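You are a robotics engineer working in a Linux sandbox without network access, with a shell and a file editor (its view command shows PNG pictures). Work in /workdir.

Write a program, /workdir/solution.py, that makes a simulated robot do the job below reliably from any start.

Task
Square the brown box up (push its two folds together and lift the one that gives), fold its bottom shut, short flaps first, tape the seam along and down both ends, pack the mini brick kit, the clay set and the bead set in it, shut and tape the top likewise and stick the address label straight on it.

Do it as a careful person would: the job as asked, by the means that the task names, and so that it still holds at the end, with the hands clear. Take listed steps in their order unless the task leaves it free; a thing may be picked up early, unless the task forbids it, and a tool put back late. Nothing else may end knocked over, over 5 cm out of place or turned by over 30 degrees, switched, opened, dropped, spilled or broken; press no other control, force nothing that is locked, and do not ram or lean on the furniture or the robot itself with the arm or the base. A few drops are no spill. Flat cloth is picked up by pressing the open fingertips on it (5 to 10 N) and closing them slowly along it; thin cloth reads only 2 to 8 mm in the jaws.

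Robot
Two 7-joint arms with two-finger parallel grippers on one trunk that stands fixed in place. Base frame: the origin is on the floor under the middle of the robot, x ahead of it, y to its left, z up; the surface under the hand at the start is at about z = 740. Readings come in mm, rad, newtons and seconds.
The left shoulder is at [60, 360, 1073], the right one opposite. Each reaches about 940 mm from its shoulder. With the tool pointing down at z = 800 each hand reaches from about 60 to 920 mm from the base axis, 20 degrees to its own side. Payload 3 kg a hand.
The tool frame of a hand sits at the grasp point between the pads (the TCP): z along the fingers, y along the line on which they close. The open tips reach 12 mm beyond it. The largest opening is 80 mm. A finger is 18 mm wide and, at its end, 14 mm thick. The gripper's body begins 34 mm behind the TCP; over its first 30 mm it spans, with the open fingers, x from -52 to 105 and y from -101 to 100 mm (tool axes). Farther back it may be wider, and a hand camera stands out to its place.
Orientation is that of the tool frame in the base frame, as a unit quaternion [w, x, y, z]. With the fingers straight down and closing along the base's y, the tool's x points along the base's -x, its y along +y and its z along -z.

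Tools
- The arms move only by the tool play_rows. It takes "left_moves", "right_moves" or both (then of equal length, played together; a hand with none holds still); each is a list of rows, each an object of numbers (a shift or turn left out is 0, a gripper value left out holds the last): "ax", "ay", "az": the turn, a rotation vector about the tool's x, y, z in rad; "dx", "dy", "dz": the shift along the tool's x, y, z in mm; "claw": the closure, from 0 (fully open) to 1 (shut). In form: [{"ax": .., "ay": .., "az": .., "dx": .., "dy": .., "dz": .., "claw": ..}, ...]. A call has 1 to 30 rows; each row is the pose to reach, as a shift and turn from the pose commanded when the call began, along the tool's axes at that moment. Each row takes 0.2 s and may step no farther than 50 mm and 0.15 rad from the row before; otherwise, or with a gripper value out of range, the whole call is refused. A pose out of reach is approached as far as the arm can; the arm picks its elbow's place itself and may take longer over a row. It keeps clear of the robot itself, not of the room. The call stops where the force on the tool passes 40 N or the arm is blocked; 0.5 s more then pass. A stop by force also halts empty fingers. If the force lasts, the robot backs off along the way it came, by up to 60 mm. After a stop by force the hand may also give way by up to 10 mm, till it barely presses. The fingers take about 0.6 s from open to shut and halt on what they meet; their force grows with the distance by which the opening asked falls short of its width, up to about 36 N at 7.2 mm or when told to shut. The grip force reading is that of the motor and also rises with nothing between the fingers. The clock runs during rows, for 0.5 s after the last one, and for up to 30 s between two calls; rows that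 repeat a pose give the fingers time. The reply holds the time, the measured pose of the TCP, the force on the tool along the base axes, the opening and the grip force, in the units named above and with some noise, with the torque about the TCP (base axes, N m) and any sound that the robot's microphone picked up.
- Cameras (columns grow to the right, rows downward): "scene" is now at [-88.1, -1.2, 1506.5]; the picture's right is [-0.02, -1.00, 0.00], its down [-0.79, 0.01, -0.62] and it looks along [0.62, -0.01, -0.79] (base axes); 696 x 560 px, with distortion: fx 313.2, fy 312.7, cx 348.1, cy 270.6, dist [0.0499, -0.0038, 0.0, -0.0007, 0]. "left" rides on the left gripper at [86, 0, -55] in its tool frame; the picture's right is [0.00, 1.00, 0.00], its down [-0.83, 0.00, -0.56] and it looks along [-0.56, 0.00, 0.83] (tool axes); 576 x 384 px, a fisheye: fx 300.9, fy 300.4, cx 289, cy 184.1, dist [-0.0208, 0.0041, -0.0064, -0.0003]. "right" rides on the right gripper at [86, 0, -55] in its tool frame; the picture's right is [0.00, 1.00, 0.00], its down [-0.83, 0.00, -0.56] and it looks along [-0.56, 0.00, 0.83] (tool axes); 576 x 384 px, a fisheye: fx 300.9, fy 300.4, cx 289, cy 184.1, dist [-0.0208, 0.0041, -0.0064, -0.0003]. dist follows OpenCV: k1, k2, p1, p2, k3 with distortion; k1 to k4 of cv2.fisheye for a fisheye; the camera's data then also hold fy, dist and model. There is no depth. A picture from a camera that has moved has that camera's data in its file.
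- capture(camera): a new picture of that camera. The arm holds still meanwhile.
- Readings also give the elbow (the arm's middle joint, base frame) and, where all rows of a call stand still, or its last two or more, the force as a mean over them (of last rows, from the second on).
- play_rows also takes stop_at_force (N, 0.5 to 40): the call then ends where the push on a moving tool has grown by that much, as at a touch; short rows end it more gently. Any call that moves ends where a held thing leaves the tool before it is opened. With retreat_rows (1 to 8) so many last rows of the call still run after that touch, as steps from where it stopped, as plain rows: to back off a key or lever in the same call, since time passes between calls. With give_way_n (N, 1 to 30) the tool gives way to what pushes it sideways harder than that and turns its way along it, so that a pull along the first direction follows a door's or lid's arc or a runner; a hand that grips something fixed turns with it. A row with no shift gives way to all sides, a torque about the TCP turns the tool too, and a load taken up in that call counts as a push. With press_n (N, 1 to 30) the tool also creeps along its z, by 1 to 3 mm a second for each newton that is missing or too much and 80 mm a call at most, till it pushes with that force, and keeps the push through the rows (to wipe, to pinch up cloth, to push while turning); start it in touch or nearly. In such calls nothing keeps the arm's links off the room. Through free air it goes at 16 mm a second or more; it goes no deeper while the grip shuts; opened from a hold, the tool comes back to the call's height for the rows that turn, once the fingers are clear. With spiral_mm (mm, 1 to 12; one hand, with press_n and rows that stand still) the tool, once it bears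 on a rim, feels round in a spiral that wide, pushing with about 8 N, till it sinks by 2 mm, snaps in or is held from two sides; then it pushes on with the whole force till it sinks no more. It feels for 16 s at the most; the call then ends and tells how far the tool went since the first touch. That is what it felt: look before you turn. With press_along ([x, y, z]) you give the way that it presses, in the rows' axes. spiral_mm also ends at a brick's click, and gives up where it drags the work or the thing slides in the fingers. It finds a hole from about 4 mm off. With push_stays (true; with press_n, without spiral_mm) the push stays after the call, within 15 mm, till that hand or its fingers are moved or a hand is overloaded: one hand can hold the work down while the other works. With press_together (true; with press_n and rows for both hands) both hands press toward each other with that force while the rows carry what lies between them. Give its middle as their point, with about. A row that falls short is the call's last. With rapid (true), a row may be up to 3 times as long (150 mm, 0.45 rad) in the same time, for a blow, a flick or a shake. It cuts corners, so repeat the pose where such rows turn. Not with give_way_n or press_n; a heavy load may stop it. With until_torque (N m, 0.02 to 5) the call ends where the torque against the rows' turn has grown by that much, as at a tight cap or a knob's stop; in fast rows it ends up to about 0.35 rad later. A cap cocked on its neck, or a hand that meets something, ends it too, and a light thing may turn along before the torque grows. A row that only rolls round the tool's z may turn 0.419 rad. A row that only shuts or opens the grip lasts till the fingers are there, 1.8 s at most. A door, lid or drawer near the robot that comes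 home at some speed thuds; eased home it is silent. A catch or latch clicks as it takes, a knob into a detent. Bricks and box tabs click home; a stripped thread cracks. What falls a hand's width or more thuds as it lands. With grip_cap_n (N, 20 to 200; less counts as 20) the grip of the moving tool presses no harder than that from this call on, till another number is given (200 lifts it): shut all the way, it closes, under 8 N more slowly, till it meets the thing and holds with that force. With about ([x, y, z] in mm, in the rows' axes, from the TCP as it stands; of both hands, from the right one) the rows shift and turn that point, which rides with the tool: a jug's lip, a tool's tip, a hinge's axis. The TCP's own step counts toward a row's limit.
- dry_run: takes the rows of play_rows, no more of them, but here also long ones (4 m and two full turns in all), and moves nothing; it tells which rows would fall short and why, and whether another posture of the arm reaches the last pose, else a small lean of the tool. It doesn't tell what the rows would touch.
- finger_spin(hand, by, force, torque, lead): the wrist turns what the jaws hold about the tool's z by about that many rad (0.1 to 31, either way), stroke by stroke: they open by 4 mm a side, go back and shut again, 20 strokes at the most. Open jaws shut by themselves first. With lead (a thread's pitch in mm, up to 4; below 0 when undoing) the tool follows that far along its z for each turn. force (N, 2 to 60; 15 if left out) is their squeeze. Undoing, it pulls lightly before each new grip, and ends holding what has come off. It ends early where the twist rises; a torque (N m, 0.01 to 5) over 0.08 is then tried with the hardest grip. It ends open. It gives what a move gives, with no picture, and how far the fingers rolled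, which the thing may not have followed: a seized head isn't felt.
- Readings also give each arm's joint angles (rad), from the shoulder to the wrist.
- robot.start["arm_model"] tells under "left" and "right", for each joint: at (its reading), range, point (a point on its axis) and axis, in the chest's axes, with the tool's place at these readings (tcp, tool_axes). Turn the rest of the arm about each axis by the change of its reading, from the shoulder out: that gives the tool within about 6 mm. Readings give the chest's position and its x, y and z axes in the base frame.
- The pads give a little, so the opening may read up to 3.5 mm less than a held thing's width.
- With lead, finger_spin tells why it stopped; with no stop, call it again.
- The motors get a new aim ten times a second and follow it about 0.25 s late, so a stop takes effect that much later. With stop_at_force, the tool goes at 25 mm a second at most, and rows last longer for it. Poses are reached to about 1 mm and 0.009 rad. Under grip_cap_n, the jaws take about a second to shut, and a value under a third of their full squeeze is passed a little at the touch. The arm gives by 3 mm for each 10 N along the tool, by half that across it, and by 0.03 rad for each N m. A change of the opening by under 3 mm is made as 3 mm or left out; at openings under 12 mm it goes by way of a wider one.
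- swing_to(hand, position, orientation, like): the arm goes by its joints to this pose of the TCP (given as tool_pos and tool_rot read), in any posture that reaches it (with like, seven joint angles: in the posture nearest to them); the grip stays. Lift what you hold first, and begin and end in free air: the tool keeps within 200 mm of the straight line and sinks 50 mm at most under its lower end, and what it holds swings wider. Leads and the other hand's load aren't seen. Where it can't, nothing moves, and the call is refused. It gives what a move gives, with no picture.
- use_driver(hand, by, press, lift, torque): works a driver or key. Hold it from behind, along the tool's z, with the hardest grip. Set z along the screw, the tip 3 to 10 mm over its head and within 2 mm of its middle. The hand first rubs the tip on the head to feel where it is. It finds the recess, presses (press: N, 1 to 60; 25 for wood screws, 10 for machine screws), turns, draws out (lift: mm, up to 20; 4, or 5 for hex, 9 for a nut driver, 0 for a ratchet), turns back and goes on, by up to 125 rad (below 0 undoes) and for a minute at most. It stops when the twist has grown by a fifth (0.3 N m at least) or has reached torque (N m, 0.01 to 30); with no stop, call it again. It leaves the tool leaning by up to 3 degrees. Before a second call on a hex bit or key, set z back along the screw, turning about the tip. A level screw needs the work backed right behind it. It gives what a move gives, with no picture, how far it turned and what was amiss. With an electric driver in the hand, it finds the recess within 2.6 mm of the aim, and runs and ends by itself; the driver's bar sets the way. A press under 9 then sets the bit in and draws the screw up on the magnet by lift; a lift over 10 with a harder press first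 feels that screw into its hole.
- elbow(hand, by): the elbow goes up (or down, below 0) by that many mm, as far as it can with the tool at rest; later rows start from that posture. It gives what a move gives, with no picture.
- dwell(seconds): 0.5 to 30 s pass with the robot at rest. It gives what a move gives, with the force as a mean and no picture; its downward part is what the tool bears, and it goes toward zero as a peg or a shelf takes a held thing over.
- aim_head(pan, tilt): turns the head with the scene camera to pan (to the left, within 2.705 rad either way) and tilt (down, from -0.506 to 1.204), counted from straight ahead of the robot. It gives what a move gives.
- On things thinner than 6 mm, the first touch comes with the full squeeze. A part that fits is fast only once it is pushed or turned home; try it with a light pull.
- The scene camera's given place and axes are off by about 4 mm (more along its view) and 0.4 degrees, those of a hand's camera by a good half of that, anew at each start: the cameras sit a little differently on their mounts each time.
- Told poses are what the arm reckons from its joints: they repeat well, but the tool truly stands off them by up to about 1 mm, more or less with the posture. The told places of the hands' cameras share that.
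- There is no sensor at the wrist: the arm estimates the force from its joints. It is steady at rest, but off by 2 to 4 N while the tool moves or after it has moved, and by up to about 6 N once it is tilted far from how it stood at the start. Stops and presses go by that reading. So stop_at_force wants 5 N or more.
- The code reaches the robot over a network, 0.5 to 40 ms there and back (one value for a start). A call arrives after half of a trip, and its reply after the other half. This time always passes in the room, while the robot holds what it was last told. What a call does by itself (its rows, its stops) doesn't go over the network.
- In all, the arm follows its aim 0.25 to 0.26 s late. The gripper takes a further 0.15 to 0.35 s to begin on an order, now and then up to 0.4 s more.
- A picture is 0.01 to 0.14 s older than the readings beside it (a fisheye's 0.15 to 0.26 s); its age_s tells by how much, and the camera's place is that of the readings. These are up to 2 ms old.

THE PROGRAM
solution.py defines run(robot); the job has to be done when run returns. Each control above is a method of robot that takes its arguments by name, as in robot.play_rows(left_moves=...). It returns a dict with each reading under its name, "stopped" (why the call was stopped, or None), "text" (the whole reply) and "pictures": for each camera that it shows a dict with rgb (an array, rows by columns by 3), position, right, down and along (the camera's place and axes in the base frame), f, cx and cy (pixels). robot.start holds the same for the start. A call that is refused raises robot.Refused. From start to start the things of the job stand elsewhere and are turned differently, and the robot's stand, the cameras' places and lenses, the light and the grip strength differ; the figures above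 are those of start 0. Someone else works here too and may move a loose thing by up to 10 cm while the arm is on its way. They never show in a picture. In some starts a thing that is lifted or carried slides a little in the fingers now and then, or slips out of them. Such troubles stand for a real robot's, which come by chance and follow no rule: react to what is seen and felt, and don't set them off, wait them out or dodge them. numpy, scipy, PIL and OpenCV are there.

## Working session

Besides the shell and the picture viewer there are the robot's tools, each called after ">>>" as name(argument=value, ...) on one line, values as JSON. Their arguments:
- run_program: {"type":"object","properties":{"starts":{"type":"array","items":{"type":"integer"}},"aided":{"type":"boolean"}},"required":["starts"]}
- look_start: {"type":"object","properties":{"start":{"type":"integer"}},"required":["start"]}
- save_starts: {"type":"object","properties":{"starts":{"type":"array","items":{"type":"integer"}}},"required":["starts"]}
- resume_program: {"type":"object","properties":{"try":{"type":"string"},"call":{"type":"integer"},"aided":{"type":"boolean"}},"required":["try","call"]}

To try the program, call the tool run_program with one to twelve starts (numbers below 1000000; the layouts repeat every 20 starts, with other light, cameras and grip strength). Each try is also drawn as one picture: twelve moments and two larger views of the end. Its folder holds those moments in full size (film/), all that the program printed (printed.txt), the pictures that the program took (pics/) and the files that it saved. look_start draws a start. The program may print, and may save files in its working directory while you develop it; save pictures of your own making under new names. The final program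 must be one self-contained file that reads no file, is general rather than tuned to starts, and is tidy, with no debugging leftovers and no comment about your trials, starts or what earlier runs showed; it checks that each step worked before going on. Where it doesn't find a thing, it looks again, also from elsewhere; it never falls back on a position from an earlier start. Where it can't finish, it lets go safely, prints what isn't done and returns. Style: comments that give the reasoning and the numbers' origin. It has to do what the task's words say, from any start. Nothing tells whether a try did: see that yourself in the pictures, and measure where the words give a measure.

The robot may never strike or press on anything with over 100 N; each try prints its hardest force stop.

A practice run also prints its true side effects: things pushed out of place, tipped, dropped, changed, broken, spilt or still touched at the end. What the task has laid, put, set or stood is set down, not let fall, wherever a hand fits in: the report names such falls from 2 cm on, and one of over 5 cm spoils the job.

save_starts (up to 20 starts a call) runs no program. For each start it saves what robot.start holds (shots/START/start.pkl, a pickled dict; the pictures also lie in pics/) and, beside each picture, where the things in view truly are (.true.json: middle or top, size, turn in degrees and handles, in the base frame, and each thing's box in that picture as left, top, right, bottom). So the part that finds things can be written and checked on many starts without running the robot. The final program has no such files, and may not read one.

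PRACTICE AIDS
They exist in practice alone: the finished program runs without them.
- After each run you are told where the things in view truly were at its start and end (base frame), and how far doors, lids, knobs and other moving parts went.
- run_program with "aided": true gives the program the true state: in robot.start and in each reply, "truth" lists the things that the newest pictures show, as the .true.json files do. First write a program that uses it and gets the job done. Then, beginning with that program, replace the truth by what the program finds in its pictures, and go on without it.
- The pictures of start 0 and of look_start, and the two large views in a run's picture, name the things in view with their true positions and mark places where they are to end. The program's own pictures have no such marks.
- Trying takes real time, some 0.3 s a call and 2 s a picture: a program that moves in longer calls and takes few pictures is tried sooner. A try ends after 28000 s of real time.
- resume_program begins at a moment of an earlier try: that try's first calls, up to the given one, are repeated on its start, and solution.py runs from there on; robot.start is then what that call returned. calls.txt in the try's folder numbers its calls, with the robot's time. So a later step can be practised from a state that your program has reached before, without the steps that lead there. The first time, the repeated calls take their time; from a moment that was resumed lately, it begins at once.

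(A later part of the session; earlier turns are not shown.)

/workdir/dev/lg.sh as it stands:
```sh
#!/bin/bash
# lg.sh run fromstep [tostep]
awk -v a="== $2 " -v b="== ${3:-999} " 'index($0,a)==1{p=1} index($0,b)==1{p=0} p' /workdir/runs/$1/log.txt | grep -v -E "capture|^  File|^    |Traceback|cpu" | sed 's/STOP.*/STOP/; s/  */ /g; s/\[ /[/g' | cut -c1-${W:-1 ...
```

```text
truly, at the start (base frame, mm): brown box middle [394.0, -231.0, 742.0], turned -86.0 degrees; mini brick kit middle [315.0, 156.0, 760.0], turned -86.0 degrees; brown box inside top [349.0, -234.0, 828.0], turned -86.0 degrees; clay set middle [414.0, 227.0, 760.0], turned 109.0 degrees; bead set middle [642.0, -91.0, 757.0], turned 178.0 degrees; address label middle [437.0, 11.0, 815.0], turned -104.0 degrees; brown box back top flap middle [499.0, -394.0, 752.0], turned to 0.0 degrees (shut 90.0, open 0.0); brown box back wall middle [405.0, -400.0, 752.0], turned to 178.0 degrees (shut 90.0, open 0.0); red tape gun middle [463.0, -612.0, 769.0], turned 25.0 degrees; label feeder middle [463.0, 5.0, 777.0], turned -104.0 degrees; brown box front top flap middle [487.0, -225.0, 742.0], turned to 0.0 degrees (shut 90.0, open 0.0); brown box back bottom flap middle [311.0, -407.0, 752.0], turned to 0.0 degrees (shut 90.0, open 0.0); brown box left top flap middle [481.0, -190.0, 749.0], turned to 0.0 degrees (shut 90.0, open 0.0); brown box left wall middle [391.0, -196.0, 749.0], turned to 2.0 degrees (shut 90.0, open 0.0); brown box front bottom flap middle [300.0, -237.0, 742.0], turned to 0.0 degrees (shut 90.0, open 0.0); brown box left bottom flap middle [302.0, -202.0, 749.0], turned to 0.0 degrees (shut 90.0, open 0.0)
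truly, at the end (base frame, mm): brown box middle [527.0, -287.0, 792.0], turned -126.0 degrees; address label middle [419.0, -223.0, 845.0], turned 144.0 degrees; brown box left top flap middle [502.0, -175.0, 839.0], turned to 89.9 degrees (shut 90.0, open 0.0); label feeder middle [463.0, 5.0, 777.0], turned -104.0 degrees; brown box right top flap middle [408.0, -301.0, 839.0], turned to 89.9 degrees (shut 90.0, open 0.0); brown box front top flap middle [492.0, -262.0, 843.0], turned to 90.2 degrees (shut 90.0, open 0.0); brown box left wall middle [527.0, -139.0, 792.0], turned to 88.5 degrees (shut 90.0, open 0.0); brown box back top flap middle [419.0, -214.0, 843.0], turned to 90.2 degrees (shut 90.0, open 0.0); red tape gun middle [464.0, -617.0, 769.0], turned 24.0 degrees; brown box right wall middle [384.0, -336.0, 792.0], turned to 88.5 degrees (shut 90.0, open 0.0); brown box back wall middle [384.0, -188.0, 792.0], turned to 91.5 degrees (shut 90.0, open 0.0)
truly, parts that move: brown box back top flap turns from 90 (shut) to 0 (open) degrees: 0 at the start, -83.9 to 90.3 on the way, 90.2 at the end; brown box back wall turns from 90 (shut) to 0 (open) degrees: 178 at the start, 45.2 to 178 on the way, 91.5 at the end; brown box front top flap turns from 90 (shut) to 0 (open) degrees: 0 at the start, -82.7 to 90.5 on the way, 90.2 at the end; brown box back bottom flap turns from 90 (shut) to 0 (open) degrees: 0 at the start, 0 to 90.5 on the way, 90 at the end; brown box left top flap turns from 90 (shut) to 0 (open) degrees: 0 at the start, 0 to 116.8 on the way, 89.9 at the end; brown box left wall turns from 90 (shut) to 0 (open) degrees: 2 at the start, 2 to 134.8 on the way, 88.5 at the end; brown box front bottom flap turns from 90 (shut) to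 0 (open) degrees: 0 at the start, 0 to 90.4 on the way, 90 at the end; brown box left bottom flap turns from 90 (shut) to 0 (open) degrees: 0 at the start, 0 to 163.2 on the way, 89.7 at the end
The box is packed, taped and labelled.

start 80: the program ran to its end; ended at 917 s after 734 calls; force stops 0; side effects: none; picture: runs/060_start80/film.png
truly, at the start (base frame, mm): brown box middle [470.0, -155.0, 742.0], turned -90.0 degrees; mini brick kit middle [347.0, 144.0, 760.0], turned 100.0 degrees; brown box inside top [425.0, -155.0, 828.0], turned -90.0 degrees; clay set middle [611.0, 2.0, 760.0], turned -175.0 degrees; bead set middle [677.0, -171.0, 757.0], turned 130.0 degrees; address label middle [570.0, 120.0, 815.0], turned -90.0 degrees; label feeder middle [596.0, 120.0, 777.0], turned -90.0 degrees; brown box back top flap middle [564.0, -325.0, 752.0], turned to 0.0 degrees (shut 90.0, open 0.0); brown box back wall middle [470.0, -325.0, 752.0], turned to 178.0 degrees (shut 90.0, open 0.0); brown box front top flap middle [564.0, -155.0, 742.0], turned to 0.0 degrees (shut 90.0, open 0.0); brown box left top flap middle [560.0, -120.0, 749.0], turned to 0.0 degrees (shut 90.0, open 0.0); brown box left wall middle [470.0, -120.0, 749.0], turned to 2.0 degrees (shut 90.0, open 0.0); brown box back bottom flap middle [376.0, -325.0, 752.0], turned to 0.0 degrees (shut 90.0, open 0.0); brown box front bottom flap middle [376.0, -155.0, 742.0], turned to 0.0 degrees (shut 90.0, open 0.0); brown box left bottom flap middle [380.0, -120.0, 749.0], turned to 0.0 degrees (shut 90.0, open 0.0); box leaflet middle [869.0, -260.0, 873.0], turned -90.0 degrees
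truly, at the end (base frame, mm): brown box middle [505.0, -178.0, 792.0], turned -113.0 degrees; address label middle [382.0, -133.0, 845.0], turned 157.0 degrees; brown box left top flap middle [456.0, -74.0, 839.0], turned to 89.9 degrees (shut 90.0, open 0.0); brown box right top flap middle [393.0, -218.0, 839.0], turned to 89.9 degrees (shut 90.0, open 0.0); brown box left wall middle [472.0, -34.0, 792.0], turned to 88.4 degrees (shut 90.0, open 0.0); brown box front top flap middle [465.0, -161.0, 843.0], turned to 90.2 degrees (shut 90.0, open 0.0); label feeder middle [596.0, 120.0, 777.0], turned -90.0 degrees; brown box right wall middle [377.0, -258.0, 792.0], turned to 88.4 degrees (shut 90.0, open 0.0); brown box back top flap middle [383.0, -131.0, 843.0], turned to 90.2 degrees (shut 90.0, open 0.0); red tape gun middle [476.0, -592.0, 769.0], turned 11.0 degrees; brown box back wall middle [343.0, -115.0, 792.0], turned to 91.6 degrees (shut 90.0, open 0.0)
truly, parts that move: brown box back top flap turns from 90 (shut) to 0 (open) degrees: 0 at the start, -82.7 to 90.3 on the way, 90.2 at the end; brown box back wall turns from 90 (shut) to 0 (open) degrees: 178 at the start, 45 to 178 on the way, 91.6 at the end; brown box front top flap turns from 90 (shut) to 0 (open) degrees: 0 at the start, -81.6 to 90.5 on the way, 90.2 at the end; brown box left top flap turns from 90 (shut) to 0 (open) degrees: 0 at the start, -0.1 to 120.3 on the way, 89.9 at the end; brown box left wall turns from 90 (shut) to 0 (open) degrees: 2 at the start, 2 to 135 on the way, 88.4 at the end; brown box back bottom flap turns from 90 (shut) to 0 (open) degrees: 0 at the start, 0 to 90.4 on the way, 90 at the end; brown box front bottom flap turns from 90 (shut) to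 0 (open) degrees: 0 at the start, 0 to 90.4 on the way, 90 at the end; brown box left bottom flap turns from 90 (shut) to 0 (open) degrees: 0 at the start, 0 to 163.8 on the way, 89.7 at the end
The box is packed, taped and labelled.

start 81: the program ran to its end; ended at 795 s after 644 calls; force stops 0; side effects: none; picture: runs/060_start81/film.png
truly, at the start (base frame, mm): brown box middle [470.0, -105.0, 742.0], turned -90.0 degrees; mini brick kit middle [340.0, 155.0, 760.0], turned -90.0 degrees; brown box inside top [425.0, -105.0, 828.0], turned -90.0 degrees; clay set middle [461.0, 236.0, 760.0], turned 102.0 degrees; bead set middle [687.0, -248.0, 757.0], turned -170.0 degrees; address label middle [570.0, 170.0, 815.0], turned -90.0 degrees; label feeder middle [596.0, 170.0, 777.0], turned -90.0 degrees; brown box back wall middle [470.0, -275.0, 752.0], turned to 178.0 degrees (shut 90.0, open 0.0); brown box back top flap middle [564.0, -275.0, 752.0], turned to 0.0 degrees (shut 90.0, open 0.0); brown box back bottom flap middle [376.0, -275.0, 752.0], turned to 0.0 degrees (shut 90.0, open 0.0); brown box left wall middle [470.0, -70.0, 749.0], turned to 2.0 degrees (shut 90.0, open 0.0); brown box front top flap middle [564.0, -105.0, 742.0], turned to 0.0 degrees (shut 90.0, open 0.0); brown box front bottom flap middle [376.0, -105.0, 742.0], turned to 0.0 degrees (shut 90.0, open 0.0); brown box left top flap middle [560.0, -70.0, 749.0], turned to 0.0 degrees (shut 90.0, open 0.0); brown box left bottom flap middle [380.0, -70.0, 749.0], turned to 0.0 degrees (shut 90.0, open 0.0); red tape gun middle [479.0, -546.0, 769.0], turned 10.0 degrees
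truly, at the end (base frame, mm): brown box middle [512.0, -177.0, 792.0], turned -111.0 degrees; address label middle [392.0, -137.0, 845.0], turned 160.0 degrees; brown box left top flap middle [459.0, -75.0, 839.0], turned to 89.9 degrees (shut 90.0, open 0.0); brown box right top flap middle [401.0, -222.0, 839.0], turned to 89.9 degrees (shut 90.0, open 0.0); brown box left wall middle [473.0, -34.0, 792.0], turned to 88.2 degrees (shut 90.0, open 0.0); brown box front top flap middle [472.0, -161.0, 843.0], turned to 90.2 degrees (shut 90.0, open 0.0); brown box right wall middle [387.0, -262.0, 792.0], turned to 88.2 degrees (shut 90.0, open 0.0); brown box back top flap middle [389.0, -135.0, 843.0], turned to 90.2 degrees (shut 90.0, open 0.0); label feeder middle [596.0, 170.0, 777.0], turned -90.0 degrees; red tape gun middle [484.0, -540.0, 769.0], turned 10.0 degrees; brown box back wall middle [348.0, -120.0, 792.0], turned to 91.8 degrees (shut 90.0, open 0.0)
truly, parts that move: brown box back wall turns from 90 (shut) to 0 (open) degrees: 178 at the start, 45 to 178 on the way, 91.8 at the end; brown box back top flap turns from 90 (shut) to 0 (open) degrees: 0 at the start, -83.3 to 90.3 on the way, 90.2 at the end; brown box back bottom flap turns from 90 (shut) to 0 (open) degrees: 0 at the start, 0 to 90.4 on the way, 90 at the end; brown box left wall turns from 90 (shut) to 0 (open) degrees: 2 at the start, 2 to 135 on the way, 88.2 at the end; brown box front top flap turns from 90 (shut) to 0 (open) degrees: 0 at the start, -81.9 to 90.4 on the way, 90.2 at the end; brown box front bottom flap turns from 90 (shut) to 0 (open) degrees: 0 at the start, 0 to 90.4 on the way, 90 at the end; brown box left top flap turns from 90 (shut) to 0 (open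) degrees: 0 at the start, -0.1 to 122.1 on the way, 89.9 at the end; brown box left bottom flap turns from 90 (shut) to 0 (open) degrees: 0 at the start, 0 to 162.6 on the way, 89.7 at the end
The box is packed, taped and labelled.

start 82: the program ran to its end; ended at 988 s after 777 calls; force stops 0; side effects: none; picture: runs/060_start82/film.png
truly, at the start (base frame, mm): brown box middle [465.0, -77.0, 742.0], turned -67.0 degrees; mini brick kit middle [387.0, 266.0, 760.0], turned -78.0 degrees; brown box inside top [424.0, -94.0, 828.0], turned -67.0 degrees; clay set middle [476.0, 159.0, 760.0], turned 91.0 degrees; bead set middle [718.0, -201.0, 757.0], turned 91.0 degrees; address label middle [573.0, 281.0, 815.0], turned -93.0 degrees; label feeder middle [598.0, 280.0, 777.0], turned -93.0 degrees; brown box back top flap middle [617.0, -198.0, 752.0], turned to 0.0 degrees (shut 90.0, open 0.0); brown box back wall middle [531.0, -234.0, 752.0], turned to 178.0 degrees (shut 90.0, open 0.0); brown box back bottom flap middle [444.0, -270.0, 752.0], turned to 0.0 degrees (shut 90.0, open 0.0); brown box left top flap middle [534.0, -10.0, 749.0], turned to 0.0 degrees (shut 90.0, open 0.0); red tape gun middle [535.0, -435.0, 769.0], turned 13.0 degrees; brown box front top flap middle [552.0, -41.0, 742.0], turned to 0.0 degrees (shut 90.0, open 0.0); brown box left wall middle [451.0, -45.0, 749.0], turned to 2.0 degrees (shut 90.0, open 0.0); box leaflet middle [905.0, -122.0, 873.0], turned -78.0 degrees; brown box front bottom flap middle [379.0, -113.0, 742.0], turned to 0.0 degrees (shut 90.0, open 0.0)
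truly, at the end (base frame, mm): brown box middle [507.0, -182.0, 792.0], turned -112.0 degrees; address label middle [391.0, -138.0, 845.0], turned 158.0 degrees; brown box left top flap middle [457.0, -79.0, 839.0], turned to 89.9 degrees (shut 90.0, open 0.0); brown box right top flap middle [396.0, -224.0, 839.0], turned to 89.9 degrees (shut 90.0, open 0.0); brown box left wall middle [473.0, -38.0, 792.0], turned to 88.8 degrees (shut 90.0, open 0.0); brown box front top flap middle [468.0, -166.0, 843.0], turned to 90.2 degrees (shut 90.0, open 0.0); red tape gun middle [534.0, -430.0, 769.0], turned 13.0 degrees; brown box right wall middle [380.0, -264.0, 792.0], turned to 88.8 degrees (shut 90.0, open 0.0); brown box back top flap middle [385.0, -136.0, 843.0], turned to 90.2 degrees (shut 90.0, open 0.0); label feeder middle [598.0, 280.0, 777.0], turned -93.0 degrees; brown box back wall middle [346.0, -120.0, 792.0], turned to 91.2 degrees (shut 90.0, open 0.0)
truly, parts that move: brown box back top flap turns from 90 (shut) to 0 (open) degrees: 0 at the start, -82.7 to 90.3 on the way, 90.2 at the end; brown box back wall turns from 90 (shut) to 0 (open) degrees: 178 at the start, 45.2 to 178 on the way, 91.2 at the end; brown box back bottom flap turns from 90 (shut) to 0 (open) degrees: 0 at the start, 0 to 90.5 on the way, 90 at the end; brown box left top flap turns from 90 (shut) to 0 (open) degrees: 0 at the start, 0 to 123.3 on the way, 89.9 at the end; brown box front top flap turns from 90 (shut) to 0 (open) degrees: 0 at the start, -81.8 to 90.5 on the way, 90.2 at the end; brown box left wall turns from 90 (shut) to 0 (open) degrees: 2 at the start, 2 to 134.8 on the way, 88.8 at the end; brown box front bottom flap turns from 90 (shut) to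 0 (open) degrees: 0 at the start, 0 to 90.5 on the way, 90 at the end; brown box left bottom flap turns from 90 (shut) to 0 (open) degrees: 0 at the start, 0 to 165.7 on the way, 89.7 at the end
[19 pack_set call 475] Could not pack the bead set: the bead set is not seen in the box.
The box is packed, taped and labelled.

start 83: the program ran to its end; ended at 922 s after 731 calls; force stops 0; side effects: none; picture: runs/060_start83/film.png
truly, at the start (base frame, mm): brown box middle [483.0, -57.0, 742.0], turned -88.0 degrees; mini brick kit middle [353.0, 167.0, 760.0], turned 92.0 degrees; brown box inside top [439.0, -59.0, 828.0], turned -88.0 degrees; clay set middle [493.0, 231.0, 760.0], turned -121.0 degrees; bead set middle [692.0, -80.0, 757.0], turned 34.0 degrees; address label middle [640.0, 152.0, 815.0], turned -90.0 degrees; brown box back top flap middle [584.0, -222.0, 752.0], turned to 0.0 degrees (shut 90.0, open 0.0); label feeder middle [666.0, 152.0, 777.0], turned -90.0 degrees; brown box back wall middle [491.0, -227.0, 752.0], turned to 178.0 degrees (shut 90.0, open 0.0); box leaflet middle [892.0, -203.0, 873.0], turned -95.0 degrees; brown box front top flap middle [577.0, -53.0, 742.0], turned to 0.0 degrees (shut 90.0, open 0.0); red tape gun middle [555.0, -445.0, 769.0], turned -8.0 degrees; brown box left top flap middle [572.0, -18.0, 749.0], turned to 0.0 degrees (shut 90.0, open 0.0); brown box back bottom flap middle [397.0, -231.0, 752.0], turned to 0.0 degrees (shut 90.0, open 0.0); brown box left wall middle [482.0, -22.0, 749.0], turned to 2.0 degrees (shut 90.0, open 0.0); brown box front bottom flap middle [389.0, -61.0, 742.0], turned to 0.0 degrees (shut 90.0, open 0.0)
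truly, at the end (base frame, mm): brown box middle [496.0, -178.0, 792.0], turned -113.0 degrees; address label middle [374.0, -129.0, 845.0], turned 157.0 degrees; brown box left top flap middle [447.0, -74.0, 839.0], turned to 89.9 degrees (shut 90.0, open 0.0); brown box right top flap middle [383.0, -218.0, 839.0], turned to 89.9 degrees (shut 90.0, open 0.0); brown box left wall middle [462.0, -34.0, 792.0], turned to 88.4 degrees (shut 90.0, open 0.0); brown box front top flap middle [456.0, -161.0, 843.0], turned to 90.2 degrees (shut 90.0, open 0.0); brown box right wall middle [367.0, -258.0, 792.0], turned to 88.4 degrees (shut 90.0, open 0.0); brown box back top flap middle [374.0, -131.0, 843.0], turned to 90.2 degrees (shut 90.0, open 0.0); red tape gun middle [554.0, -436.0, 769.0], turned -7.0 degrees; label feeder middle [666.0, 152.0, 777.0], turned -90.0 degrees; brown box back wall middle [334.0, -114.0, 792.0], turned to 91.6 degrees (shut 90.0, open 0.0)
truly, parts that move: brown box back top flap turns from 90 (shut) to 0 (open) degrees: 0 at the start, -82.9 to 90.3 on the way, 90.2 at the end; brown box back wall turns from 90 (shut) to 0 (open) degrees: 178 at the start, 45.4 to 178 on the way, 91.6 at the end; brown box front top flap turns from 90 (shut) to 0 (open) degrees: 0 at the start, -81.7 to 90.5 on the way, 90.2 at the end; brown box left top flap turns from 90 (shut) to 0 (open) degrees: 0 at the start, 0 to 121.8 on the way, 89.9 at the end; brown box back bottom flap turns from 90 (shut) to 0 (open) degrees: 0 at the start, 0 to 90.5 on the way, 90 at the end; brown box left wall turns from 90 (shut) to 0 (open) degrees: 2 at the start, 2 to 134.6 on the way, 88.4 at the end; brown box front bottom flap turns from 90 (shut) to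 0 (open) degrees: 0 at the start, 0 to 90.4 on the way, 90 at the end; brown box left bottom flap turns from 90 (shut) to 0 (open) degrees: 0 at the start, 0 to 164.1 on the way, 89.7 at the end
The box is packed, taped and labelled.

start 84: the program ran to its end; ended at 902 s after 761 calls; force stops 0; side effects: none; picture: runs/060_start84/film.png
truly, at the start (base frame, mm): brown box middle [492.0, -159.0, 742.0], turned -87.0 degrees; mini brick kit middle [485.0, 158.0, 760.0], turned -93.0 degrees; brown box inside top [447.0, -162.0, 828.0], turned -87.0 degrees; clay set middle [589.0, 257.0, 760.0], turned 79.0 degrees; bead set middle [775.0, -167.0, 757.0], turned -148.0 degrees; address label middle [647.0, 69.0, 815.0], turned -76.0 degrees; brown box back wall middle [500.0, -329.0, 752.0], turned to 178.0 degrees (shut 90.0, open 0.0); brown box left wall middle [490.0, -124.0, 749.0], turned to 2.0 degrees (shut 90.0, open 0.0); label feeder middle [672.0, 76.0, 777.0], turned -76.0 degrees; brown box back bottom flap middle [407.0, -334.0, 752.0], turned to 0.0 degrees (shut 90.0, open 0.0); brown box front bottom flap middle [398.0, -164.0, 742.0], turned to 0.0 degrees (shut 90.0, open 0.0); brown box back top flap middle [594.0, -325.0, 752.0], turned to 0.0 degrees (shut 90.0, open 0.0); brown box left bottom flap middle [400.0, -129.0, 749.0], turned to 0.0 degrees (shut 90.0, open 0.0); brown box front top flap middle [586.0, -155.0, 742.0], turned to 0.0 degrees (shut 90.0, open 0.0); brown box left top flap middle [580.0, -120.0, 749.0], turned to 0.0 degrees (shut 90.0, open 0.0)
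truly, at the end (base frame, mm): brown box middle [539.0, -175.0, 792.0], turned -113.0 degrees; address label middle [407.0, -119.0, 845.0], turned 163.0 degrees; brown box left top flap middle [489.0, -72.0, 839.0], turned to 89.9 degrees (shut 90.0, open 0.0); brown box right top flap middle [426.0, -216.0, 839.0], turned to 89.9 degrees (shut 90.0, open 0.0); brown box left wall middle [504.0, -32.0, 792.0], turned to 88.0 degrees (shut 90.0, open 0.0); brown box front top flap middle [499.0, -158.0, 843.0], turned to 90.1 degrees (shut 90.0, open 0.0); brown box back top flap middle [416.0, -130.0, 843.0], turned to 90.2 degrees (shut 90.0, open 0.0); brown box right wall middle [411.0, -257.0, 792.0], turned to 88.0 degrees (shut 90.0, open 0.0); label feeder middle [672.0, 76.0, 777.0], turned -76.0 degrees; brown box back wall middle [377.0, -113.0, 792.0], turned to 92.0 degrees (shut 90.0, open 0.0)
truly, parts that move: brown box back wall turns from 90 (shut) to 0 (open) degrees: 178 at the start, 45.1 to 178 on the way, 92 at the end; brown box left wall turns from 90 (shut) to 0 (open) degrees: 2 at the start, 2 to 134.9 on the way, 88 at the end; brown box back bottom flap turns from 90 (shut) to 0 (open) degrees: 0 at the start, 0 to 90.4 on the way, 90 at the end; brown box front bottom flap turns from 90 (shut) to 0 (open) degrees: 0 at the start, 0 to 90.4 on the way, 90 at the end; brown box back top flap turns from 90 (shut) to 0 (open) degrees: 0 at the start, -82.6 to 90.3 on the way, 90.2 at the end; brown box left bottom flap turns from 90 (shut) to 0 (open) degrees: 0 at the start, 0 to 163.4 on the way, 89.7 at the end; brown box front top flap turns from 90 (shut) to 0 (open) degrees: 0 at the start, -80.9 to 90.4 on the way, 90.1 at the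 end; brown box left top flap turns from 90 (shut) to 0 (open) degrees: 0 at the start, 0 to 119.9 on the way, 89.9 at the end
[30 check_label call 658] Could not press the label on: the label is not straight.
[30 check_label call 706] Could not press the label on: the label is not straight.
[30 check_label call 753] Could not press the label on: the label is not straight.
Not done: press the label on.

start 85: the program ran to its end; ended at 929 s after 739 calls; force stops 0; side effects: none; picture: runs/060_start85/film.png
truly, at the start (base frame, mm): brown box middle [586.0, -205.0, 742.0], turned -80.0 degrees; mini brick kit middle [379.0, 90.0, 760.0], turned -93.0 degrees; brown box inside top [542.0, -212.0, 828.0], turned -80.0 degrees; clay set middle [461.0, 76.0, 760.0], turned 92.0 degrees; bead set middle [769.0, 16.0, 757.0], turned 0.0 degrees; address label middle [601.0, 133.0, 815.0], turned -104.0 degrees; label feeder middle [627.0, 127.0, 777.0], turned -104.0 degrees; brown box back bottom flap middle [522.0, -388.0, 752.0], turned to 0.0 degrees (shut 90.0, open 0.0); brown box back wall middle [615.0, -372.0, 752.0], turned to 178.0 degrees (shut 90.0, open 0.0); brown box front bottom flap middle [494.0, -220.0, 742.0], turned to 0.0 degrees (shut 90.0, open 0.0); brown box left bottom flap middle [492.0, -185.0, 749.0], turned to 0.0 degrees (shut 90.0, open 0.0); brown box left wall middle [581.0, -170.0, 749.0], turned to 2.0 degrees (shut 90.0, open 0.0); brown box back top flap middle [707.0, -357.0, 752.0], turned to 0.0 degrees (shut 90.0, open 0.0); brown box front top flap middle [679.0, -189.0, 742.0], turned to 0.0 degrees (shut 90.0, open 0.0); brown box left top flap middle [669.0, -155.0, 749.0], turned to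 0.0 degrees (shut 90.0, open 0.0); red tape gun middle [592.0, -583.0, 769.0], turned 21.0 degrees
truly, at the end (base frame, mm): brown box middle [505.0, -249.0, 792.0], turned -119.0 degrees; address label middle [387.0, -195.0, 845.0], turned 152.0 degrees; brown box left top flap middle [467.0, -140.0, 839.0], turned to 89.9 degrees (shut 90.0, open 0.0); brown box right top flap middle [390.0, -277.0, 839.0], turned to 89.9 degrees (shut 90.0, open 0.0); brown box left wall middle [486.0, -102.0, 792.0], turned to 88.6 degrees (shut 90.0, open 0.0); brown box front top flap middle [467.0, -228.0, 843.0], turned to 90.2 degrees (shut 90.0, open 0.0); brown box back top flap middle [389.0, -190.0, 843.0], turned to 90.2 degrees (shut 90.0, open 0.0); brown box right wall middle [370.0, -316.0, 792.0], turned to 88.6 degrees (shut 90.0, open 0.0); label feeder middle [627.0, 127.0, 777.0], turned -104.0 degrees; red tape gun middle [589.0, -582.0, 769.0], turned 22.0 degrees; brown box back wall middle [351.0, -169.0, 792.0], turned to 91.4 degrees (shut 90.0, open 0.0)
truly, parts that move: brown box back bottom flap turns from 90 (shut) to 0 (open) degrees: 0 at the start, 0 to 90.5 on the way, 90 at the end; brown box back wall turns from 90 (shut) to 0 (open) degrees: 178 at the start, 45.3 to 178 on the way, 91.4 at the end; brown box front bottom flap turns from 90 (shut) to 0 (open) degrees: 0 at the start, 0 to 90.5 on the way, 90 at the end; brown box left bottom flap turns from 90 (shut) to 0 (open) degrees: 0 at the start, 0 to 163 on the way, 89.7 at the end; brown box left wall turns from 90 (shut) to 0 (open) degrees: 2 at the start, 2 to 134.7 on the way, 88.6 at the end; brown box back top flap turns from 90 (shut) to 0 (open) degrees: 0 at the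 start, -82.7 to 90.3 on the way, 90.2 at the end; brown box front top flap turns from 90 (shut) to 0 (open) degrees: 0 at the start, -81.5 to 90.5 on the way, 90.2 at the end; brown box left top flap turns from 90 (shut) to 0 (open) degrees: 0 at the start, 0 to 119.4 on the way, 89.9 at the end
The box is packed, taped and labelled.

start 86: the program ran to its end; ended at 934 s after 743 calls; force stops 0; side effects: none; picture: runs/060_start86/film.png
truly, at the start (base frame, mm): brown box middle [420.0, -155.0, 742.0], turned -90.0 degrees; mini brick kit middle [335.0, 29.0, 760.0], turned -177.0 degrees; brown box inside top [375.0, -155.0, 828.0], turned -90.0 degrees; clay set middle [396.0, 188.0, 760.0], turned 70.0 degrees; bead set middle [653.0, -159.0, 757.0], turned -51.0 degrees; address label middle [520.0, 120.0, 815.0], turned -90.0 degrees; label feeder middle [546.0, 120.0, 777.0], turned -90.0 degrees; brown box back top flap middle [514.0, -325.0, 752.0], turned to 0.0 degrees (shut 90.0, open 0.0); brown box back wall middle [420.0, -325.0, 752.0], turned to 178.0 degrees (shut 90.0, open 0.0); brown box back bottom flap middle [326.0, -325.0, 752.0], turned to 0.0 degrees (shut 90.0, open 0.0); brown box front top flap middle [514.0, -155.0, 742.0], turned to 0.0 degrees (shut 90.0, open 0.0); box leaflet middle [819.0, -260.0, 873.0], turned -90.0 degrees; red tape gun middle [429.0, -596.0, 769.0], turned 10.0 degrees; brown box left top flap middle [510.0, -120.0, 749.0], turned to 0.0 degrees (shut 90.0, open 0.0); brown box left wall middle [420.0, -120.0, 749.0], turned to 2.0 degrees (shut 90.0, open 0.0); brown box front bottom flap middle [326.0, -155.0, 742.0], turned to 0.0 degrees (shut 90.0, open 0.0)
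truly, at the end (base frame, mm): brown box middle [507.0, -177.0, 792.0], turned -112.0 degrees; address label middle [375.0, -142.0, 845.0], turned 158.0 degrees; brown box left top flap middle [456.0, -75.0, 839.0], turned to 89.9 degrees (shut 90.0, open 0.0); brown box right top flap middle [394.0, -220.0, 839.0], turned to 89.9 degrees (shut 90.0, open 0.0); brown box left wall middle [471.0, -34.0, 792.0], turned to 88.0 degrees (shut 90.0, open 0.0); label feeder middle [546.0, 120.0, 777.0], turned -90.0 degrees; brown box front top flap middle [467.0, -161.0, 843.0], turned to 90.2 degrees (shut 90.0, open 0.0); brown box right wall middle [379.0, -260.0, 792.0], turned to 88.0 degrees (shut 90.0, open 0.0); brown box back top flap middle [384.0, -133.0, 843.0], turned to 90.2 degrees (shut 90.0, open 0.0); red tape gun middle [425.0, -593.0, 769.0], turned 11.0 degrees; brown box back wall middle [343.0, -117.0, 792.0], turned to 92.0 degrees (shut 90.0, open 0.0)
truly, parts that move: brown box back top flap turns from 90 (shut) to 0 (open) degrees: 0 at the start, -82.6 to 90.3 on the way, 90.2 at the end; brown box back wall turns from 90 (shut) to 0 (open) degrees: 178 at the start, 45.3 to 178 on the way, 92 at the end; brown box back bottom flap turns from 90 (shut) to 0 (open) degrees: 0 at the start, 0 to 90.4 on the way, 90 at the end; brown box front top flap turns from 90 (shut) to 0 (open) degrees: 0 at the start, -81.4 to 90.4 on the way, 90.2 at the end; brown box left top flap turns from 90 (shut) to 0 (open) degrees: 0 at the start, 0 to 116.4 on the way, 89.9 at the end; brown box left wall turns from 90 (shut) to 0 (open) degrees: 2 at the start, 2 to 134.7 on the way, 88 at the end; brown box front bottom flap turns from 90 (shut) to 0 (open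) degrees: 0 at the start, 0 to 90.4 on the way, 90 at the end; brown box left bottom flap turns from 90 (shut) to 0 (open) degrees: 0 at the start, 0 to 162.1 on the way, 89.7 at the end
The box is packed, taped and labelled.

start 87: the program ran to its end; ended at 895 s after 726 calls; force stops 0; side effects: none; picture: runs/060_start87/film.png
truly, at the start (base frame, mm): brown box middle [470.0, -155.0, 742.0], turned -90.0 degrees; mini brick kit middle [314.0, 197.0, 760.0], turned 87.0 degrees; brown box inside top [425.0, -155.0, 828.0], turned -90.0 degrees; clay set middle [426.0, 196.0, 760.0], turned -67.0 degrees; bead set middle [692.0, -53.0, 757.0], turned 8.0 degrees; address label middle [570.0, 120.0, 815.0], turned -90.0 degrees; label feeder middle [596.0, 120.0, 777.0], turned -90.0 degrees; brown box back top flap middle [564.0, -325.0, 752.0], turned to 0.0 degrees (shut 90.0, open 0.0); brown box back wall middle [470.0, -325.0, 752.0], turned to 178.0 degrees (shut 90.0, open 0.0); brown box front top flap middle [564.0, -155.0, 742.0], turned to 0.0 degrees (shut 90.0, open 0.0); brown box left top flap middle [560.0, -120.0, 749.0], turned to 0.0 degrees (shut 90.0, open 0.0); brown box left wall middle [470.0, -120.0, 749.0], turned to 2.0 degrees (shut 90.0, open 0.0); brown box back bottom flap middle [376.0, -325.0, 752.0], turned to 0.0 degrees (shut 90.0, open 0.0); box leaflet middle [869.0, -260.0, 873.0], turned -90.0 degrees; brown box front bottom flap middle [376.0, -155.0, 742.0], turned to 0.0 degrees (shut 90.0, open 0.0); brown box left bottom flap middle [380.0, -120.0, 749.0], turned to 0.0 degrees (shut 90.0, open 0.0)
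truly, at the end (base frame, mm): brown box middle [510.0, -176.0, 792.0], turned -112.0 degrees; address label middle [391.0, -132.0, 845.0], turned 158.0 degrees; brown box left top flap middle [460.0, -72.0, 839.0], turned to 89.9 degrees (shut 90.0, open 0.0); brown box right top flap middle [398.0, -217.0, 839.0], turned to 89.9 degrees (shut 90.0, open 0.0); brown box left wall middle [475.0, -32.0, 792.0], turned to 88.5 degrees (shut 90.0, open 0.0); brown box front top flap middle [470.0, -159.0, 843.0], turned to 90.2 degrees (shut 90.0, open 0.0); label feeder middle [596.0, 120.0, 777.0], turned -90.0 degrees; brown box right wall middle [382.0, -257.0, 792.0], turned to 88.5 degrees (shut 90.0, open 0.0); brown box back top flap middle [388.0, -130.0, 843.0], turned to 90.2 degrees (shut 90.0, open 0.0); red tape gun middle [476.0, -601.0, 769.0], turned 12.0 degrees; brown box back wall middle [348.0, -113.0, 792.0], turned to 91.5 degrees (shut 90.0, open 0.0)
truly, parts that move: brown box back top flap turns from 90 (shut) to 0 (open) degrees: 0 at the start, -82.7 to 90.3 on the way, 90.2 at the end; brown box back wall turns from 90 (shut) to 0 (open) degrees: 178 at the start, 45.3 to 178 on the way, 91.5 at the end; brown box front top flap turns from 90 (shut) to 0 (open) degrees: 0 at the start, -82.1 to 90.5 on the way, 90.2 at the end; brown box left top flap turns from 90 (shut) to 0 (open) degrees: 0 at the start, -0.1 to 119.6 on the way, 89.9 at the end; brown box left wall turns from 90 (shut) to 0 (open) degrees: 2 at the start, 2 to 134.7 on the way, 88.5 at the end; brown box back bottom flap turns from 90 (shut) to 0 (open) degrees: 0 at the start, 0 to 90.5 on the way, 90 at the end; brown box front bottom flap turns from 90 (shut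) to 0 (open) degrees: 0 at the start, 0 to 90.4 on the way, 90 at the end; brown box left bottom flap turns from 90 (shut) to 0 (open) degrees: 0 at the start, 0 to 165 on the way, 89.8 at the end
[22 fetch_gun call 503] Could not shut and tape the top: stopped in row 5 (right hand): the held thing left the tool; the commanded pose is now the measured one.
The box is packed, taped and labelled.
```

```bash
cd /workdir; W=200 dev/lg.sh 060_start84 28 29 | head -90; grep -c . runs/060_start84/log.txt; grep MOVED runs/060_*/log.txt | cut -c1-200
```

```text
== 28 stick_label (call 581, 701s)
 #582 702s rise L[405 -115 1000] F[0 0 0] w80.1 R[642 -574 999] F[-2 -2 -1] w63.8 
 #583 704s enter R[511 -387 1130] F[0 -1 0] w79.7 
 #584 707s swing swing_to L[512 93 1130] F[1 0 -2] w80.1 ql[-1.5 -0.3 1.8 1.7 0.4 1.7 0.2] 
 #585 708s enter L[512 93 1130] F[1 0 -2] w80.1 R[511 -387 1130] F[0 -1 0] w79.7 
 #586 dry left_moves right_moves ok
 refit [456.2 -147. 67.9] -> [454.2 -146.8 67.6] skew 1.9 flaps [90. 91. 87. 86. 90. 90. 86. 85.] match 0.85 true [456.5 -146. 792. -112. 90. ]
 #590 710s enter R[500 -440 1130] F[1 0 0] w51.7 
 #591 713s swing swing_to L[560 48 1130] F[-2 1 0] w80.1 ql[-0.9 0.6 1.8 2.2 -1.5 1.3 0.2] 
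 #592 715s enter L[560 48 1130] F[-2 1 0] w32.3 R[500 -440 1130] F[2 -2 1] w31.6 
 #593 dry left_moves right_moves ok
 #594 717s peel_label L[559 48 883] F[0 0 0] w32.3 
 find address label: NO (0.0s)
 #596 719s rise L[560 48 1130] F[0 0 -1] w32.3 R[500 -440 1130] F[1 -2 1] w31.6 
 #597 722s enter L[490 119 1130] F[2 0 0] w79.7 R[500 -440 1130] F[1 -2 2] w80.1 
 #598 dry left_moves right_moves ok
 find address label: [646.6 70.7 195.4] (0.0s) err [-0.4 1.7 1.4]
 #602 725s enter L[560 47 1130] F[-2 1 -1] w31.8 R[500 -440 1130] F[1 -2 1] w32.0 
 #603 dry left_moves right_moves ok
 #604 727s peel_label L[560 46 883] F[0 -1 -2] w31.8 
 find address label: NO (0.0s)
 #606 729s rise L[560 47 1130] F[-1 0 -2] w31.8 R[500 -440 1130] F[1 -2 1] w32.0 
 #607 732s enter L[490 120 1130] F[1 0 -2] w80.1 R[500 -440 1130] F[2 -2 1] w79.6 
 #608 dry left_moves right_moves ok
 find address label: [646.7 70.2 194.5] (0.0s) err [-0.3 1.2 0.5]
 #612 736s enter L[560 48 1130] F[0 0 -2] w32.0 R[501 -440 1130] F[1 -2 2] w31.6 T[0.4 0.2 0.1] 
 #613 dry left_moves right_moves ok
 #614 737s peel_label L[560 47 883] F[-3 0 -1] w32.0 
 find address label: [644.1 78.5 187.7] (0.0s) err [-2.9 9.5 -6.3]
 #616 741s peel_label L[600 73 841] F[-1 0 -1] w32.0 
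 #617 742s grip L[600 73 840] F[-1 1 0] w0.7 T[-0.4 -0.2 0.3] bel@[-10 26 45] y-76 t0 g31 
 #618 744s peel_label L[620 75 895] F[-1 1 -2] w0.3 bel@[-11 -2 55] y-78 t47 g31 
 #619 746s peel_label L[623 76 1038] F[-1 1 -2] w0.3 bel@[-10 -7 54] y-78 t51 g31 
 #621 748s rise L[623 75 1130] F[-1 1 -2] w0.3 R[500 -440 1130] F[0 -2 1] w31.6 bel@[-10 -7 54] y-78 t51 g30 
 #622 751s enter L[409 -143 1129] F[1 1 2] w0.3 T[0. 0.5 0. ] R[500 -442 1130] F[0 -2 0] w31.6 bel@[-11 -6 55] y161 t64 g31 
 #623 dry left_moves right_moves ok
 #624 753s stick_label L[409 -142 955] F[0 1 2] w0.3 bel@[-10 -7 54] y161 t64 g31 
 #625 757s stick_label L[429 -96 882] F[0 0 2] w0.3 bel@[-12 29 41] y161 t11 g31 
 #626 759s stick_label dwell bel@[-12 30 41] y161 t11 g30 
 #627 760s grip L[429 -96 882] F[0 0 1] w8.8 
 #628 764s stick_label L[446 -55 916] F[1 0 -2] w7.8 box[539 -175 792] y-113 w88 b90,90,90,90 t90,90,90,90 
936
runs/060_start72/log.txt:   MOVED clay set [453.0, -225.0, 783.0] -> [454.0, -226.0, 767.0] yaw 59.0->59.0 tilt 0 hand at 22
runs/060_start74/log.txt:   MOVED clay set [458.0, -159.0, 784.0] -> [460.0, -159.0, 767.0] yaw -112.0->-112.0 tilt 0 hand at 21
runs/060_start76/log.txt:   MOVED clay set [458.0, -161.0, 784.0] -> [459.0, -162.0, 767.0] yaw 68.0->68.0 tilt 0 hand at 21
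runs/060_start78/log.txt:   MOVED brown box [389.0, -371.0, 742.0] -> [370.0, -176.0, 876.0] yaw -71.0->-112.0 tilt 90 hand at 414
runs/060_start78/log.txt:   MOVED clay set [480.0, -259.0, 783.0] -> [481.0, -260.0, 767.0] yaw 53.0->53.0 tilt 0 hand at 22
runs/060_start80/log.txt:   MOVED clay set [453.0, -162.0, 783.0] -> [456.0, -163.0, 767.0] yaw -113.0->-113.0 tilt 0 hand at 22
runs/060_start82/log.txt:   MOVED clay set [456.0, -165.0, 783.0] -> [456.0, -165.0, 767.0] yaw 69.0->69.0 tilt 0 hand at 22
runs/060_start82/log.txt:   MOVED bead set [717.0, -201.0, 787.0] -> [765.0, -199.0, 760.0] yaw 91.0->95.0 tilt 90 hand at 171
runs/060_start82/log.txt:   MOVED bead set [765.0, -199.0, 760.0] -> [757.0, -217.0, 760.0] yaw 95.0->95.0 tilt 90 hand at 37
runs/060_start83/log.txt:   MOVED bead set [692.0, -80.0, 757.0] -> [643.0, -120.0, 757.0] yaw 34.0->34.0 tilt 0 hand at 52
runs/060_start83/log.txt:   MOVED bead set [643.0, -120.0, 757.0] -> [663.0, -133.0, 757.0] yaw 34.0->34.0 tilt 0 hand at 44
runs/060_start83/log.txt:   MOVED mini brick kit [384.0, -139.0, 782.0] -> [382.0, -137.0, 767.0] yaw 69.0->69.0 tilt 0 hand at 21
runs/060_start83/log.txt:   MOVED clay set [442.0, -161.0, 783.0] -> [443.0, -162.0, 767.0] yaw -111.0->-112.0 tilt 0 hand at 22
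runs/060_start84/log.txt:   MOVED mini brick kit [427.0, -135.0, 782.0] -> [425.0, -133.0, 767.0] yaw -113.0->-112.0 tilt 0 hand at 21
runs/060_start84/log.txt:   MOVED clay set [482.0, -162.0, 784.0] -> [483.0, -163.0, 767.0] yaw 68.0->68.0 tilt 0 hand at 21
runs/060_start85/log.txt:   MOVED clay set [453.0, -226.0, 783.0] -> [453.0, -226.0, 767.0] yaw 62.0->62.0 tilt 0 hand at 22
runs/060_start85/log.txt:   MOVED bead set [769.0, 16.0, 757.0] -> [803.0, 72.0, 757.0] yaw 0.0->3.0 tilt 0 hand at 52
runs/060_start85/log.txt:   MOVED bead set [803.0, 72.0, 757.0] -> [780.0, 86.0, 757.0] yaw 3.0->2.0 tilt 0 hand at 39
runs/060_start86/log.txt:   MOVED bead set [653.0, -159.0, 757.0] -> [646.0, -103.0, 757.0] yaw -51.0->-52.0 tilt 0 hand at 64
runs/060_start86/log.txt:   MOVED mini brick kit [395.0, -139.0, 782.0] -> [393.0, -138.0, 767.0] yaw -111.0->-111.0 tilt 0 hand at 21
runs/060_start86/log.txt:   MOVED clay set [450.0, -161.0, 784.0] -> [450.0, -162.0, 767.0] yaw 69.0->69.0 tilt 0 hand at 21
runs/060_start87/log.txt:   MOVED mini brick kit [401.0, -135.0, 782.0] -> [399.0, -134.0, 767.0] yaw 68.0->68.0 tilt 0 hand at 21
runs/060_start87/log.txt:   MOVED clay set [458.0, -159.0, 783.0] -> [460.0, -160.0, 767.0] yaw -113.0->-113.0 tilt 0 hand at 22
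```

```bash
cd /workdir; W=200 dev/lg.sh 060_start82 19 20 | head -120
```

```text
== 19 pack_set (call 454, 565s)
 #455 567s rise L[490 459 1130] F[0 -1 0] w65.9 R[456 -163 1129] F[0 -1 0] w61.0 
 #456 569s enter L[484 88 1130] F[0 0 1] w80.0 R[485 -392 1130] F[-3 2 0] w80.0 T[-0.3 -0.4 0.1] 
 #457 dry left_moves right_moves ok
 refit [429.8 -152. 68.4] -> [427.3 -150.6 68.4] skew 0.8 flaps [89. 88. 78. 80. 3. 0. -82. -83.] match 0.88 true [426. -151. 792. -112. 90.]
 find bead set: [718.4 -199.1 90.1] (0.0s) err [0.4 1.9 -0.9]
 #461 574s enter L[490 149 1130] F[-2 0 0] w54.0 R[693 -208 1131] F[-1 -1 0] w53.8 
 #462 dry left_moves right_moves ok
 #463 576s close_in R[721 -225 861] F[0 -1 1] w53.8 
 find bead set: [717.5 -199.8 90.7] (0.1s) err [-0.5 1.2 -0.3]
 #466 579s close_in R[718 -225 803] F[-2 -1 1] w53.8 
 find bead set: [716.9 -198.7 90.7] (0.0s) err [-1.1 2.3 -0.3]
 #468 583s take R[717 -198 766] F[0 -1 1] w53.8 
 #469 584s grip R[717 -198 766] F[-1 -1 3] w39.1 set@[3 0 9] y91 t0 g22 
 #470 586s take R[717 -199 796] F[0 0 -2] w39.1 set@[2 0 9] y91 t0 g22 
 MOVED bead set [717.0, -201.0, 787.0] -> [765.0, -199.0, 760.0] yaw 91.0->95.0 tilt 90 hand at 171
 #471 587s pack_set R[717 -199 958] F[0 0 -1] w29.3 gap236(15, 8) ql[0.1 -0. 0.2 1.9 0.1 1.6 0.4] qr[-0.7 1.1 1.4 1.6 -1.1 1.4 -0.8] STOP
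 #472 589s pack_set dwell 
 #473 592s pack_set R[427 -151 1010] F[-2 -1 0] w0.0 
 #474 593s pack_set R[427 -151 923] F[0 0 1] w0.0 
<run_path>.Trouble: the bead set is not seen in the box

 #476 594s clear_hands L[490 149 1160] F[0 -2 -1] w54.0 
 #477 596s grip L[490 149 1160] F[0 -2 -1] w80.0 
 #478 597s clear_hands R[427 -152 953] F[-1 -1 1] w0.0 
 #479 598s rise R[427 -152 1130] F[-1 0 -1] w0.0 
 #480 600s grip R[426 -152 1130] F[0 0 0] w80.0 
 #481 604s enter L[490 120 1130] F[0 -1 1] w80.0 R[499 -440 1130] F[-1 1 -1] w80.0 
 #482 dry left_moves right_moves ok
 find tape gun: [535. -428.9 13.9] (0.0s) err [2. 4.1 0.9]
 #486 606s enter L[482 89 1130] F[-1 -2 0] w80.0 R[482 -391 1129] F[-2 -2 0] w80.0 
 #487 dry left_moves right_moves ok
 refit [427.3 -150.6 68.4] -> [427. -150. 68.2] skew 0.9 flaps [85. 84. 77. 79. 3. 1. -82. -83.] match 0.88 true [426. -151. 792. -112. 90.]
 find bead set: [768.3 -196.6 91.8] (0.1s) err [3.3 2.4 -3.2]
 #491 607s enter L[490 120 1130] F[0 -1 0] w80.0 R[500 -441 1130] F[-2 0 -1] w80.0 
 #492 dry left_moves right_moves ok
 find bead set: [772.6 -199.2 93.8] (0.0s) err [7.6 -0.2 -1.2]
== 19 pack_set (call 495, 607s)
 #496 609s enter L[482 90 1130] F[0 -1 0] w80.0 R[482 -390 1129] F[-1 0 -1] w80.0 
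 #497 dry left_moves right_moves ok
 refit [427. -150. 68.2] -> [426.7 -150.3 68.2] skew 0.9 flaps [85. 84. 78. 80. 3. 0. -82. -83.] match 0.88 true [426. -151. 792. -112. 90.]
 find bead set: [768.3 -196.8 92. ] (0.0s) err [3.3 2.2 -3. ]
 #501 613s enter L[489 150 1130] F[0 -1 0] w54.0 R[695 -217 1129] F[-2 -1 0] w54.9 
 #502 dry left_moves right_moves ok
 #503 615s close_in R[774 -224 859] F[0 0 0] w54.9 
 find bead set: [765.5 -194.8 93.4] (0.1s) err [0.5 4.2 -1.6]
 #506 618s close_in R[767 -220 802] F[-1 -2 0] w54.9 
 find bead set: [762.9 -190. 95. ] (0.0s) err [-2.1 9. -0. ]
 #508 621s take R[763 -190 774] F[-2 0 1] w54.9 gap303(15, 8) ql[0.1 -0. 0.2 1.9 0.1 1.6 0.4] qr[-0.4 1.3 1. 1.3 -1.1 1.1 -0.9] STOP
 #509 622s take R[763 -190 850] F[-1 -1 0] w54.9 
 #510 624s rise L[490 150 1130] F[-1 -2 0] w54.0 R[696 -207 1131] F[-2 -3 -1] w54.9 
 #511 628s enter L[490 120 1130] F[0 -1 1] w80.0 R[501 -439 1131] F[-2 0 -1] w80.0 
 #512 dry left_moves right_moves ok
 find bead set: [773. -198.4 94.9] (0.0s) err [8. 0.6 -0.1]
 #516 634s enter L[490 120 1130] F[0 -1 1] w10.1 
 #517 638s swing swing_to R[704 -216 1130] F[0 -1 0] w80.0 qr[-0.7 0.6 1.2 1.5 -0.6 1.4 -2.6] 
 #518 642s enter L[490 120 1130] F[0 -1 0] w8.4 R[704 -216 1130] F[0 -1 0] w11.2 
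 #519 dry left_moves right_moves ok
 #520 644s drag R[781 -198 876] F[1 0 0] w8.4 
 find bead set: [761.9 -199.5 94.8] (0.0s) err [-3.1 -0.5 -0.2]
 #523 645s drag R[771 -199 796] F[0 0 0] w8.4 
 #524 646s feel R[771 -199 792] F[-1 1 4] w8.6 
 #525 647s feel R[771 -199 792] F[-2 1 6] w8.6 
 #526 648s feel R[771 -199 792] F[-3 0 9] w8.6 
 MOVED bead set [765.0, -199.0, 760.0] -> [757.0, -217.0, 760.0] yaw 95.0->95.0 tilt 90 hand at 37
 #527 649s drag R[763 -217 792] F[0 3 8] w8.4 
 #528 650s drag R[762 -219 876] F[-1 -2 0] w8.4 
 #529 652s rise L[490 120 1130] F[0 -1 1] w8.4 R[707 -230 1130] F[0 0 -1] w8.4 
 #530 654s enter L[490 120 1130] F[0 -1 1] w80.0 
 #531 658s swing swing_to R[500 -440 1130] F[-2 1 -1] w8.4 qr[-0.8 -0.1 0.6 2. 0. 1.6 -0.2] 
 #532 660s enter L[490 120 1130] F[0 0 0] w80.0 R[500 -440 1130] F[-2 1 -1] w79.6 
 #533 dry left_moves right_moves ok
 find bead set: [766.6 -217.6 93.2] (0.0s) err [9.6 -0.6 -1.8]
 #537 662s enter L[489 150 1130] F[-1 -2 1] w54.0 
 #538 664s swing swing_to R[698 -231 1130] F[-2 -2 0] w79.6 qr[-0.8 0.7 1.4 1.5 -0.7 1.5 -1. ] 
 #539 666s enter L[490 150 1130] F[-1 -1 1] w54.0 R[699 -231 1130] F[-1 -2 1] w53.6 
 #540 dry left_moves right_moves ok
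 #541 668s close_in R[768 -242 859] F[-1 0 -2] w53.6 
 find bead set: [756.5 -213.3 94.1] (0.1s) err [-0.5 3.7 -0.9]
 #544 671s close_in R[758 -238 802] F[-2 0 1] w53.6 
 find bead set: [753.7 -209. 95.2] (0.0s) err [-3.3 8. 0.2]
 #546 674s take R[754 -208 766] F[-1 -1 0] w53.6 
 #547 676s grip R[754 -209 766] F[-1 -1 0] w33.2 set@[9 0 6] y95 t90 g22 
 #548 678s take R[753 -210 795] F[-1 0 -2] w33.2 set@[8 0 5] y95 t90 g21 
 #549 681s pack_set R[428 -151 1010] F[-1 0 -1] w33.2 set@[8 0 7] y158 t90 g21 
 refit [426.7 -150.3 68.2] -> [423.8 -149.4 67.8] skew 1.1 flaps [85. 84. 78. 80. 4. 1. -82. -86.] match 0.81 true [426. -151. 792. -112. 90.]
 #552 683s pack_set R[426 -150 888] F[0 0 0] w33.2 set@[8 0 6] y158 t90 g22 
 #553 686s pack_set R[426 -150 834] F[-1 0 0] w33.2 kit@[-32 3 67] y-111 t0 g22 set@[33 3 67] y69 t0 g22 set@[8 0 6] y158 t90 g22 
 #554 687s feel R[426 -150 830] F[-2 0 1] w33.2 kit@[-32 3 63] y-111 t0 g21 set@[33 3 63] y69 t0 g21 set@[8 0 6] y158 t90 g21 
 #555 687s feel R[426 -150 826] F[-2 -1 1] w33.2 kit@[-33 3 59] y-111 t0 g22 set@[33 2 59] y69 t0 g22 set@[8 0 6] y158 t90 g22 
 #556 688s feel R[427 -150 822] F[-3 0 0] w33.2 kit@[-33 3 55] y-111 t0 g21 set@[33 3 55] y69 t0 g21 set@[8 0 6] y158 t90 g21 
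 #557 689s feel R[426 -150 819] F[-2 -1 0] w33.2 kit@[-33 3 52] y-111 t0 g22 set@[33 3 52] y69 t0 g22 set@[8 1 6] y158 t90 g22 
 #558 690s feel R[426 -150 817] F[-2 -1 1] w33.2 kit@[-32 3 50] y-111 t0 g21 set@[33 3 50] y69 t0 g21 set@[9 1 7] y158 t90 g21 
 #559 690s feel R[427 -151 814] F[-2 -1 1] w33.2 kit@[-33 3 47] y-111 t0 g22 set@[33 2 47] y69 t0 g22 set@[8 0 6] y158 t90 g22 
 #560 691s feel R[426 -150 813] F[-3 -1 5] w33.2 kit@[-33 3 46] y-111 t0 g21 set@[33 3 46] y69 t0 g21 set@[8 1 6] y158 t90 g21 
 #561 692s feel R[427 -150 813] F[-3 -2 9] w33.2 kit@[-33 3 46] y-111 t0 g22 set@[33 3 46] y69 t0 g22 set@[8 1 6] y158 t90 g22 
 #562 694s grip R[427 -150 813] F[-2 -1 1] w42.4 
 #563 695s pack_set R[426 -151 924] F[0 0 -1] w42.4 
```

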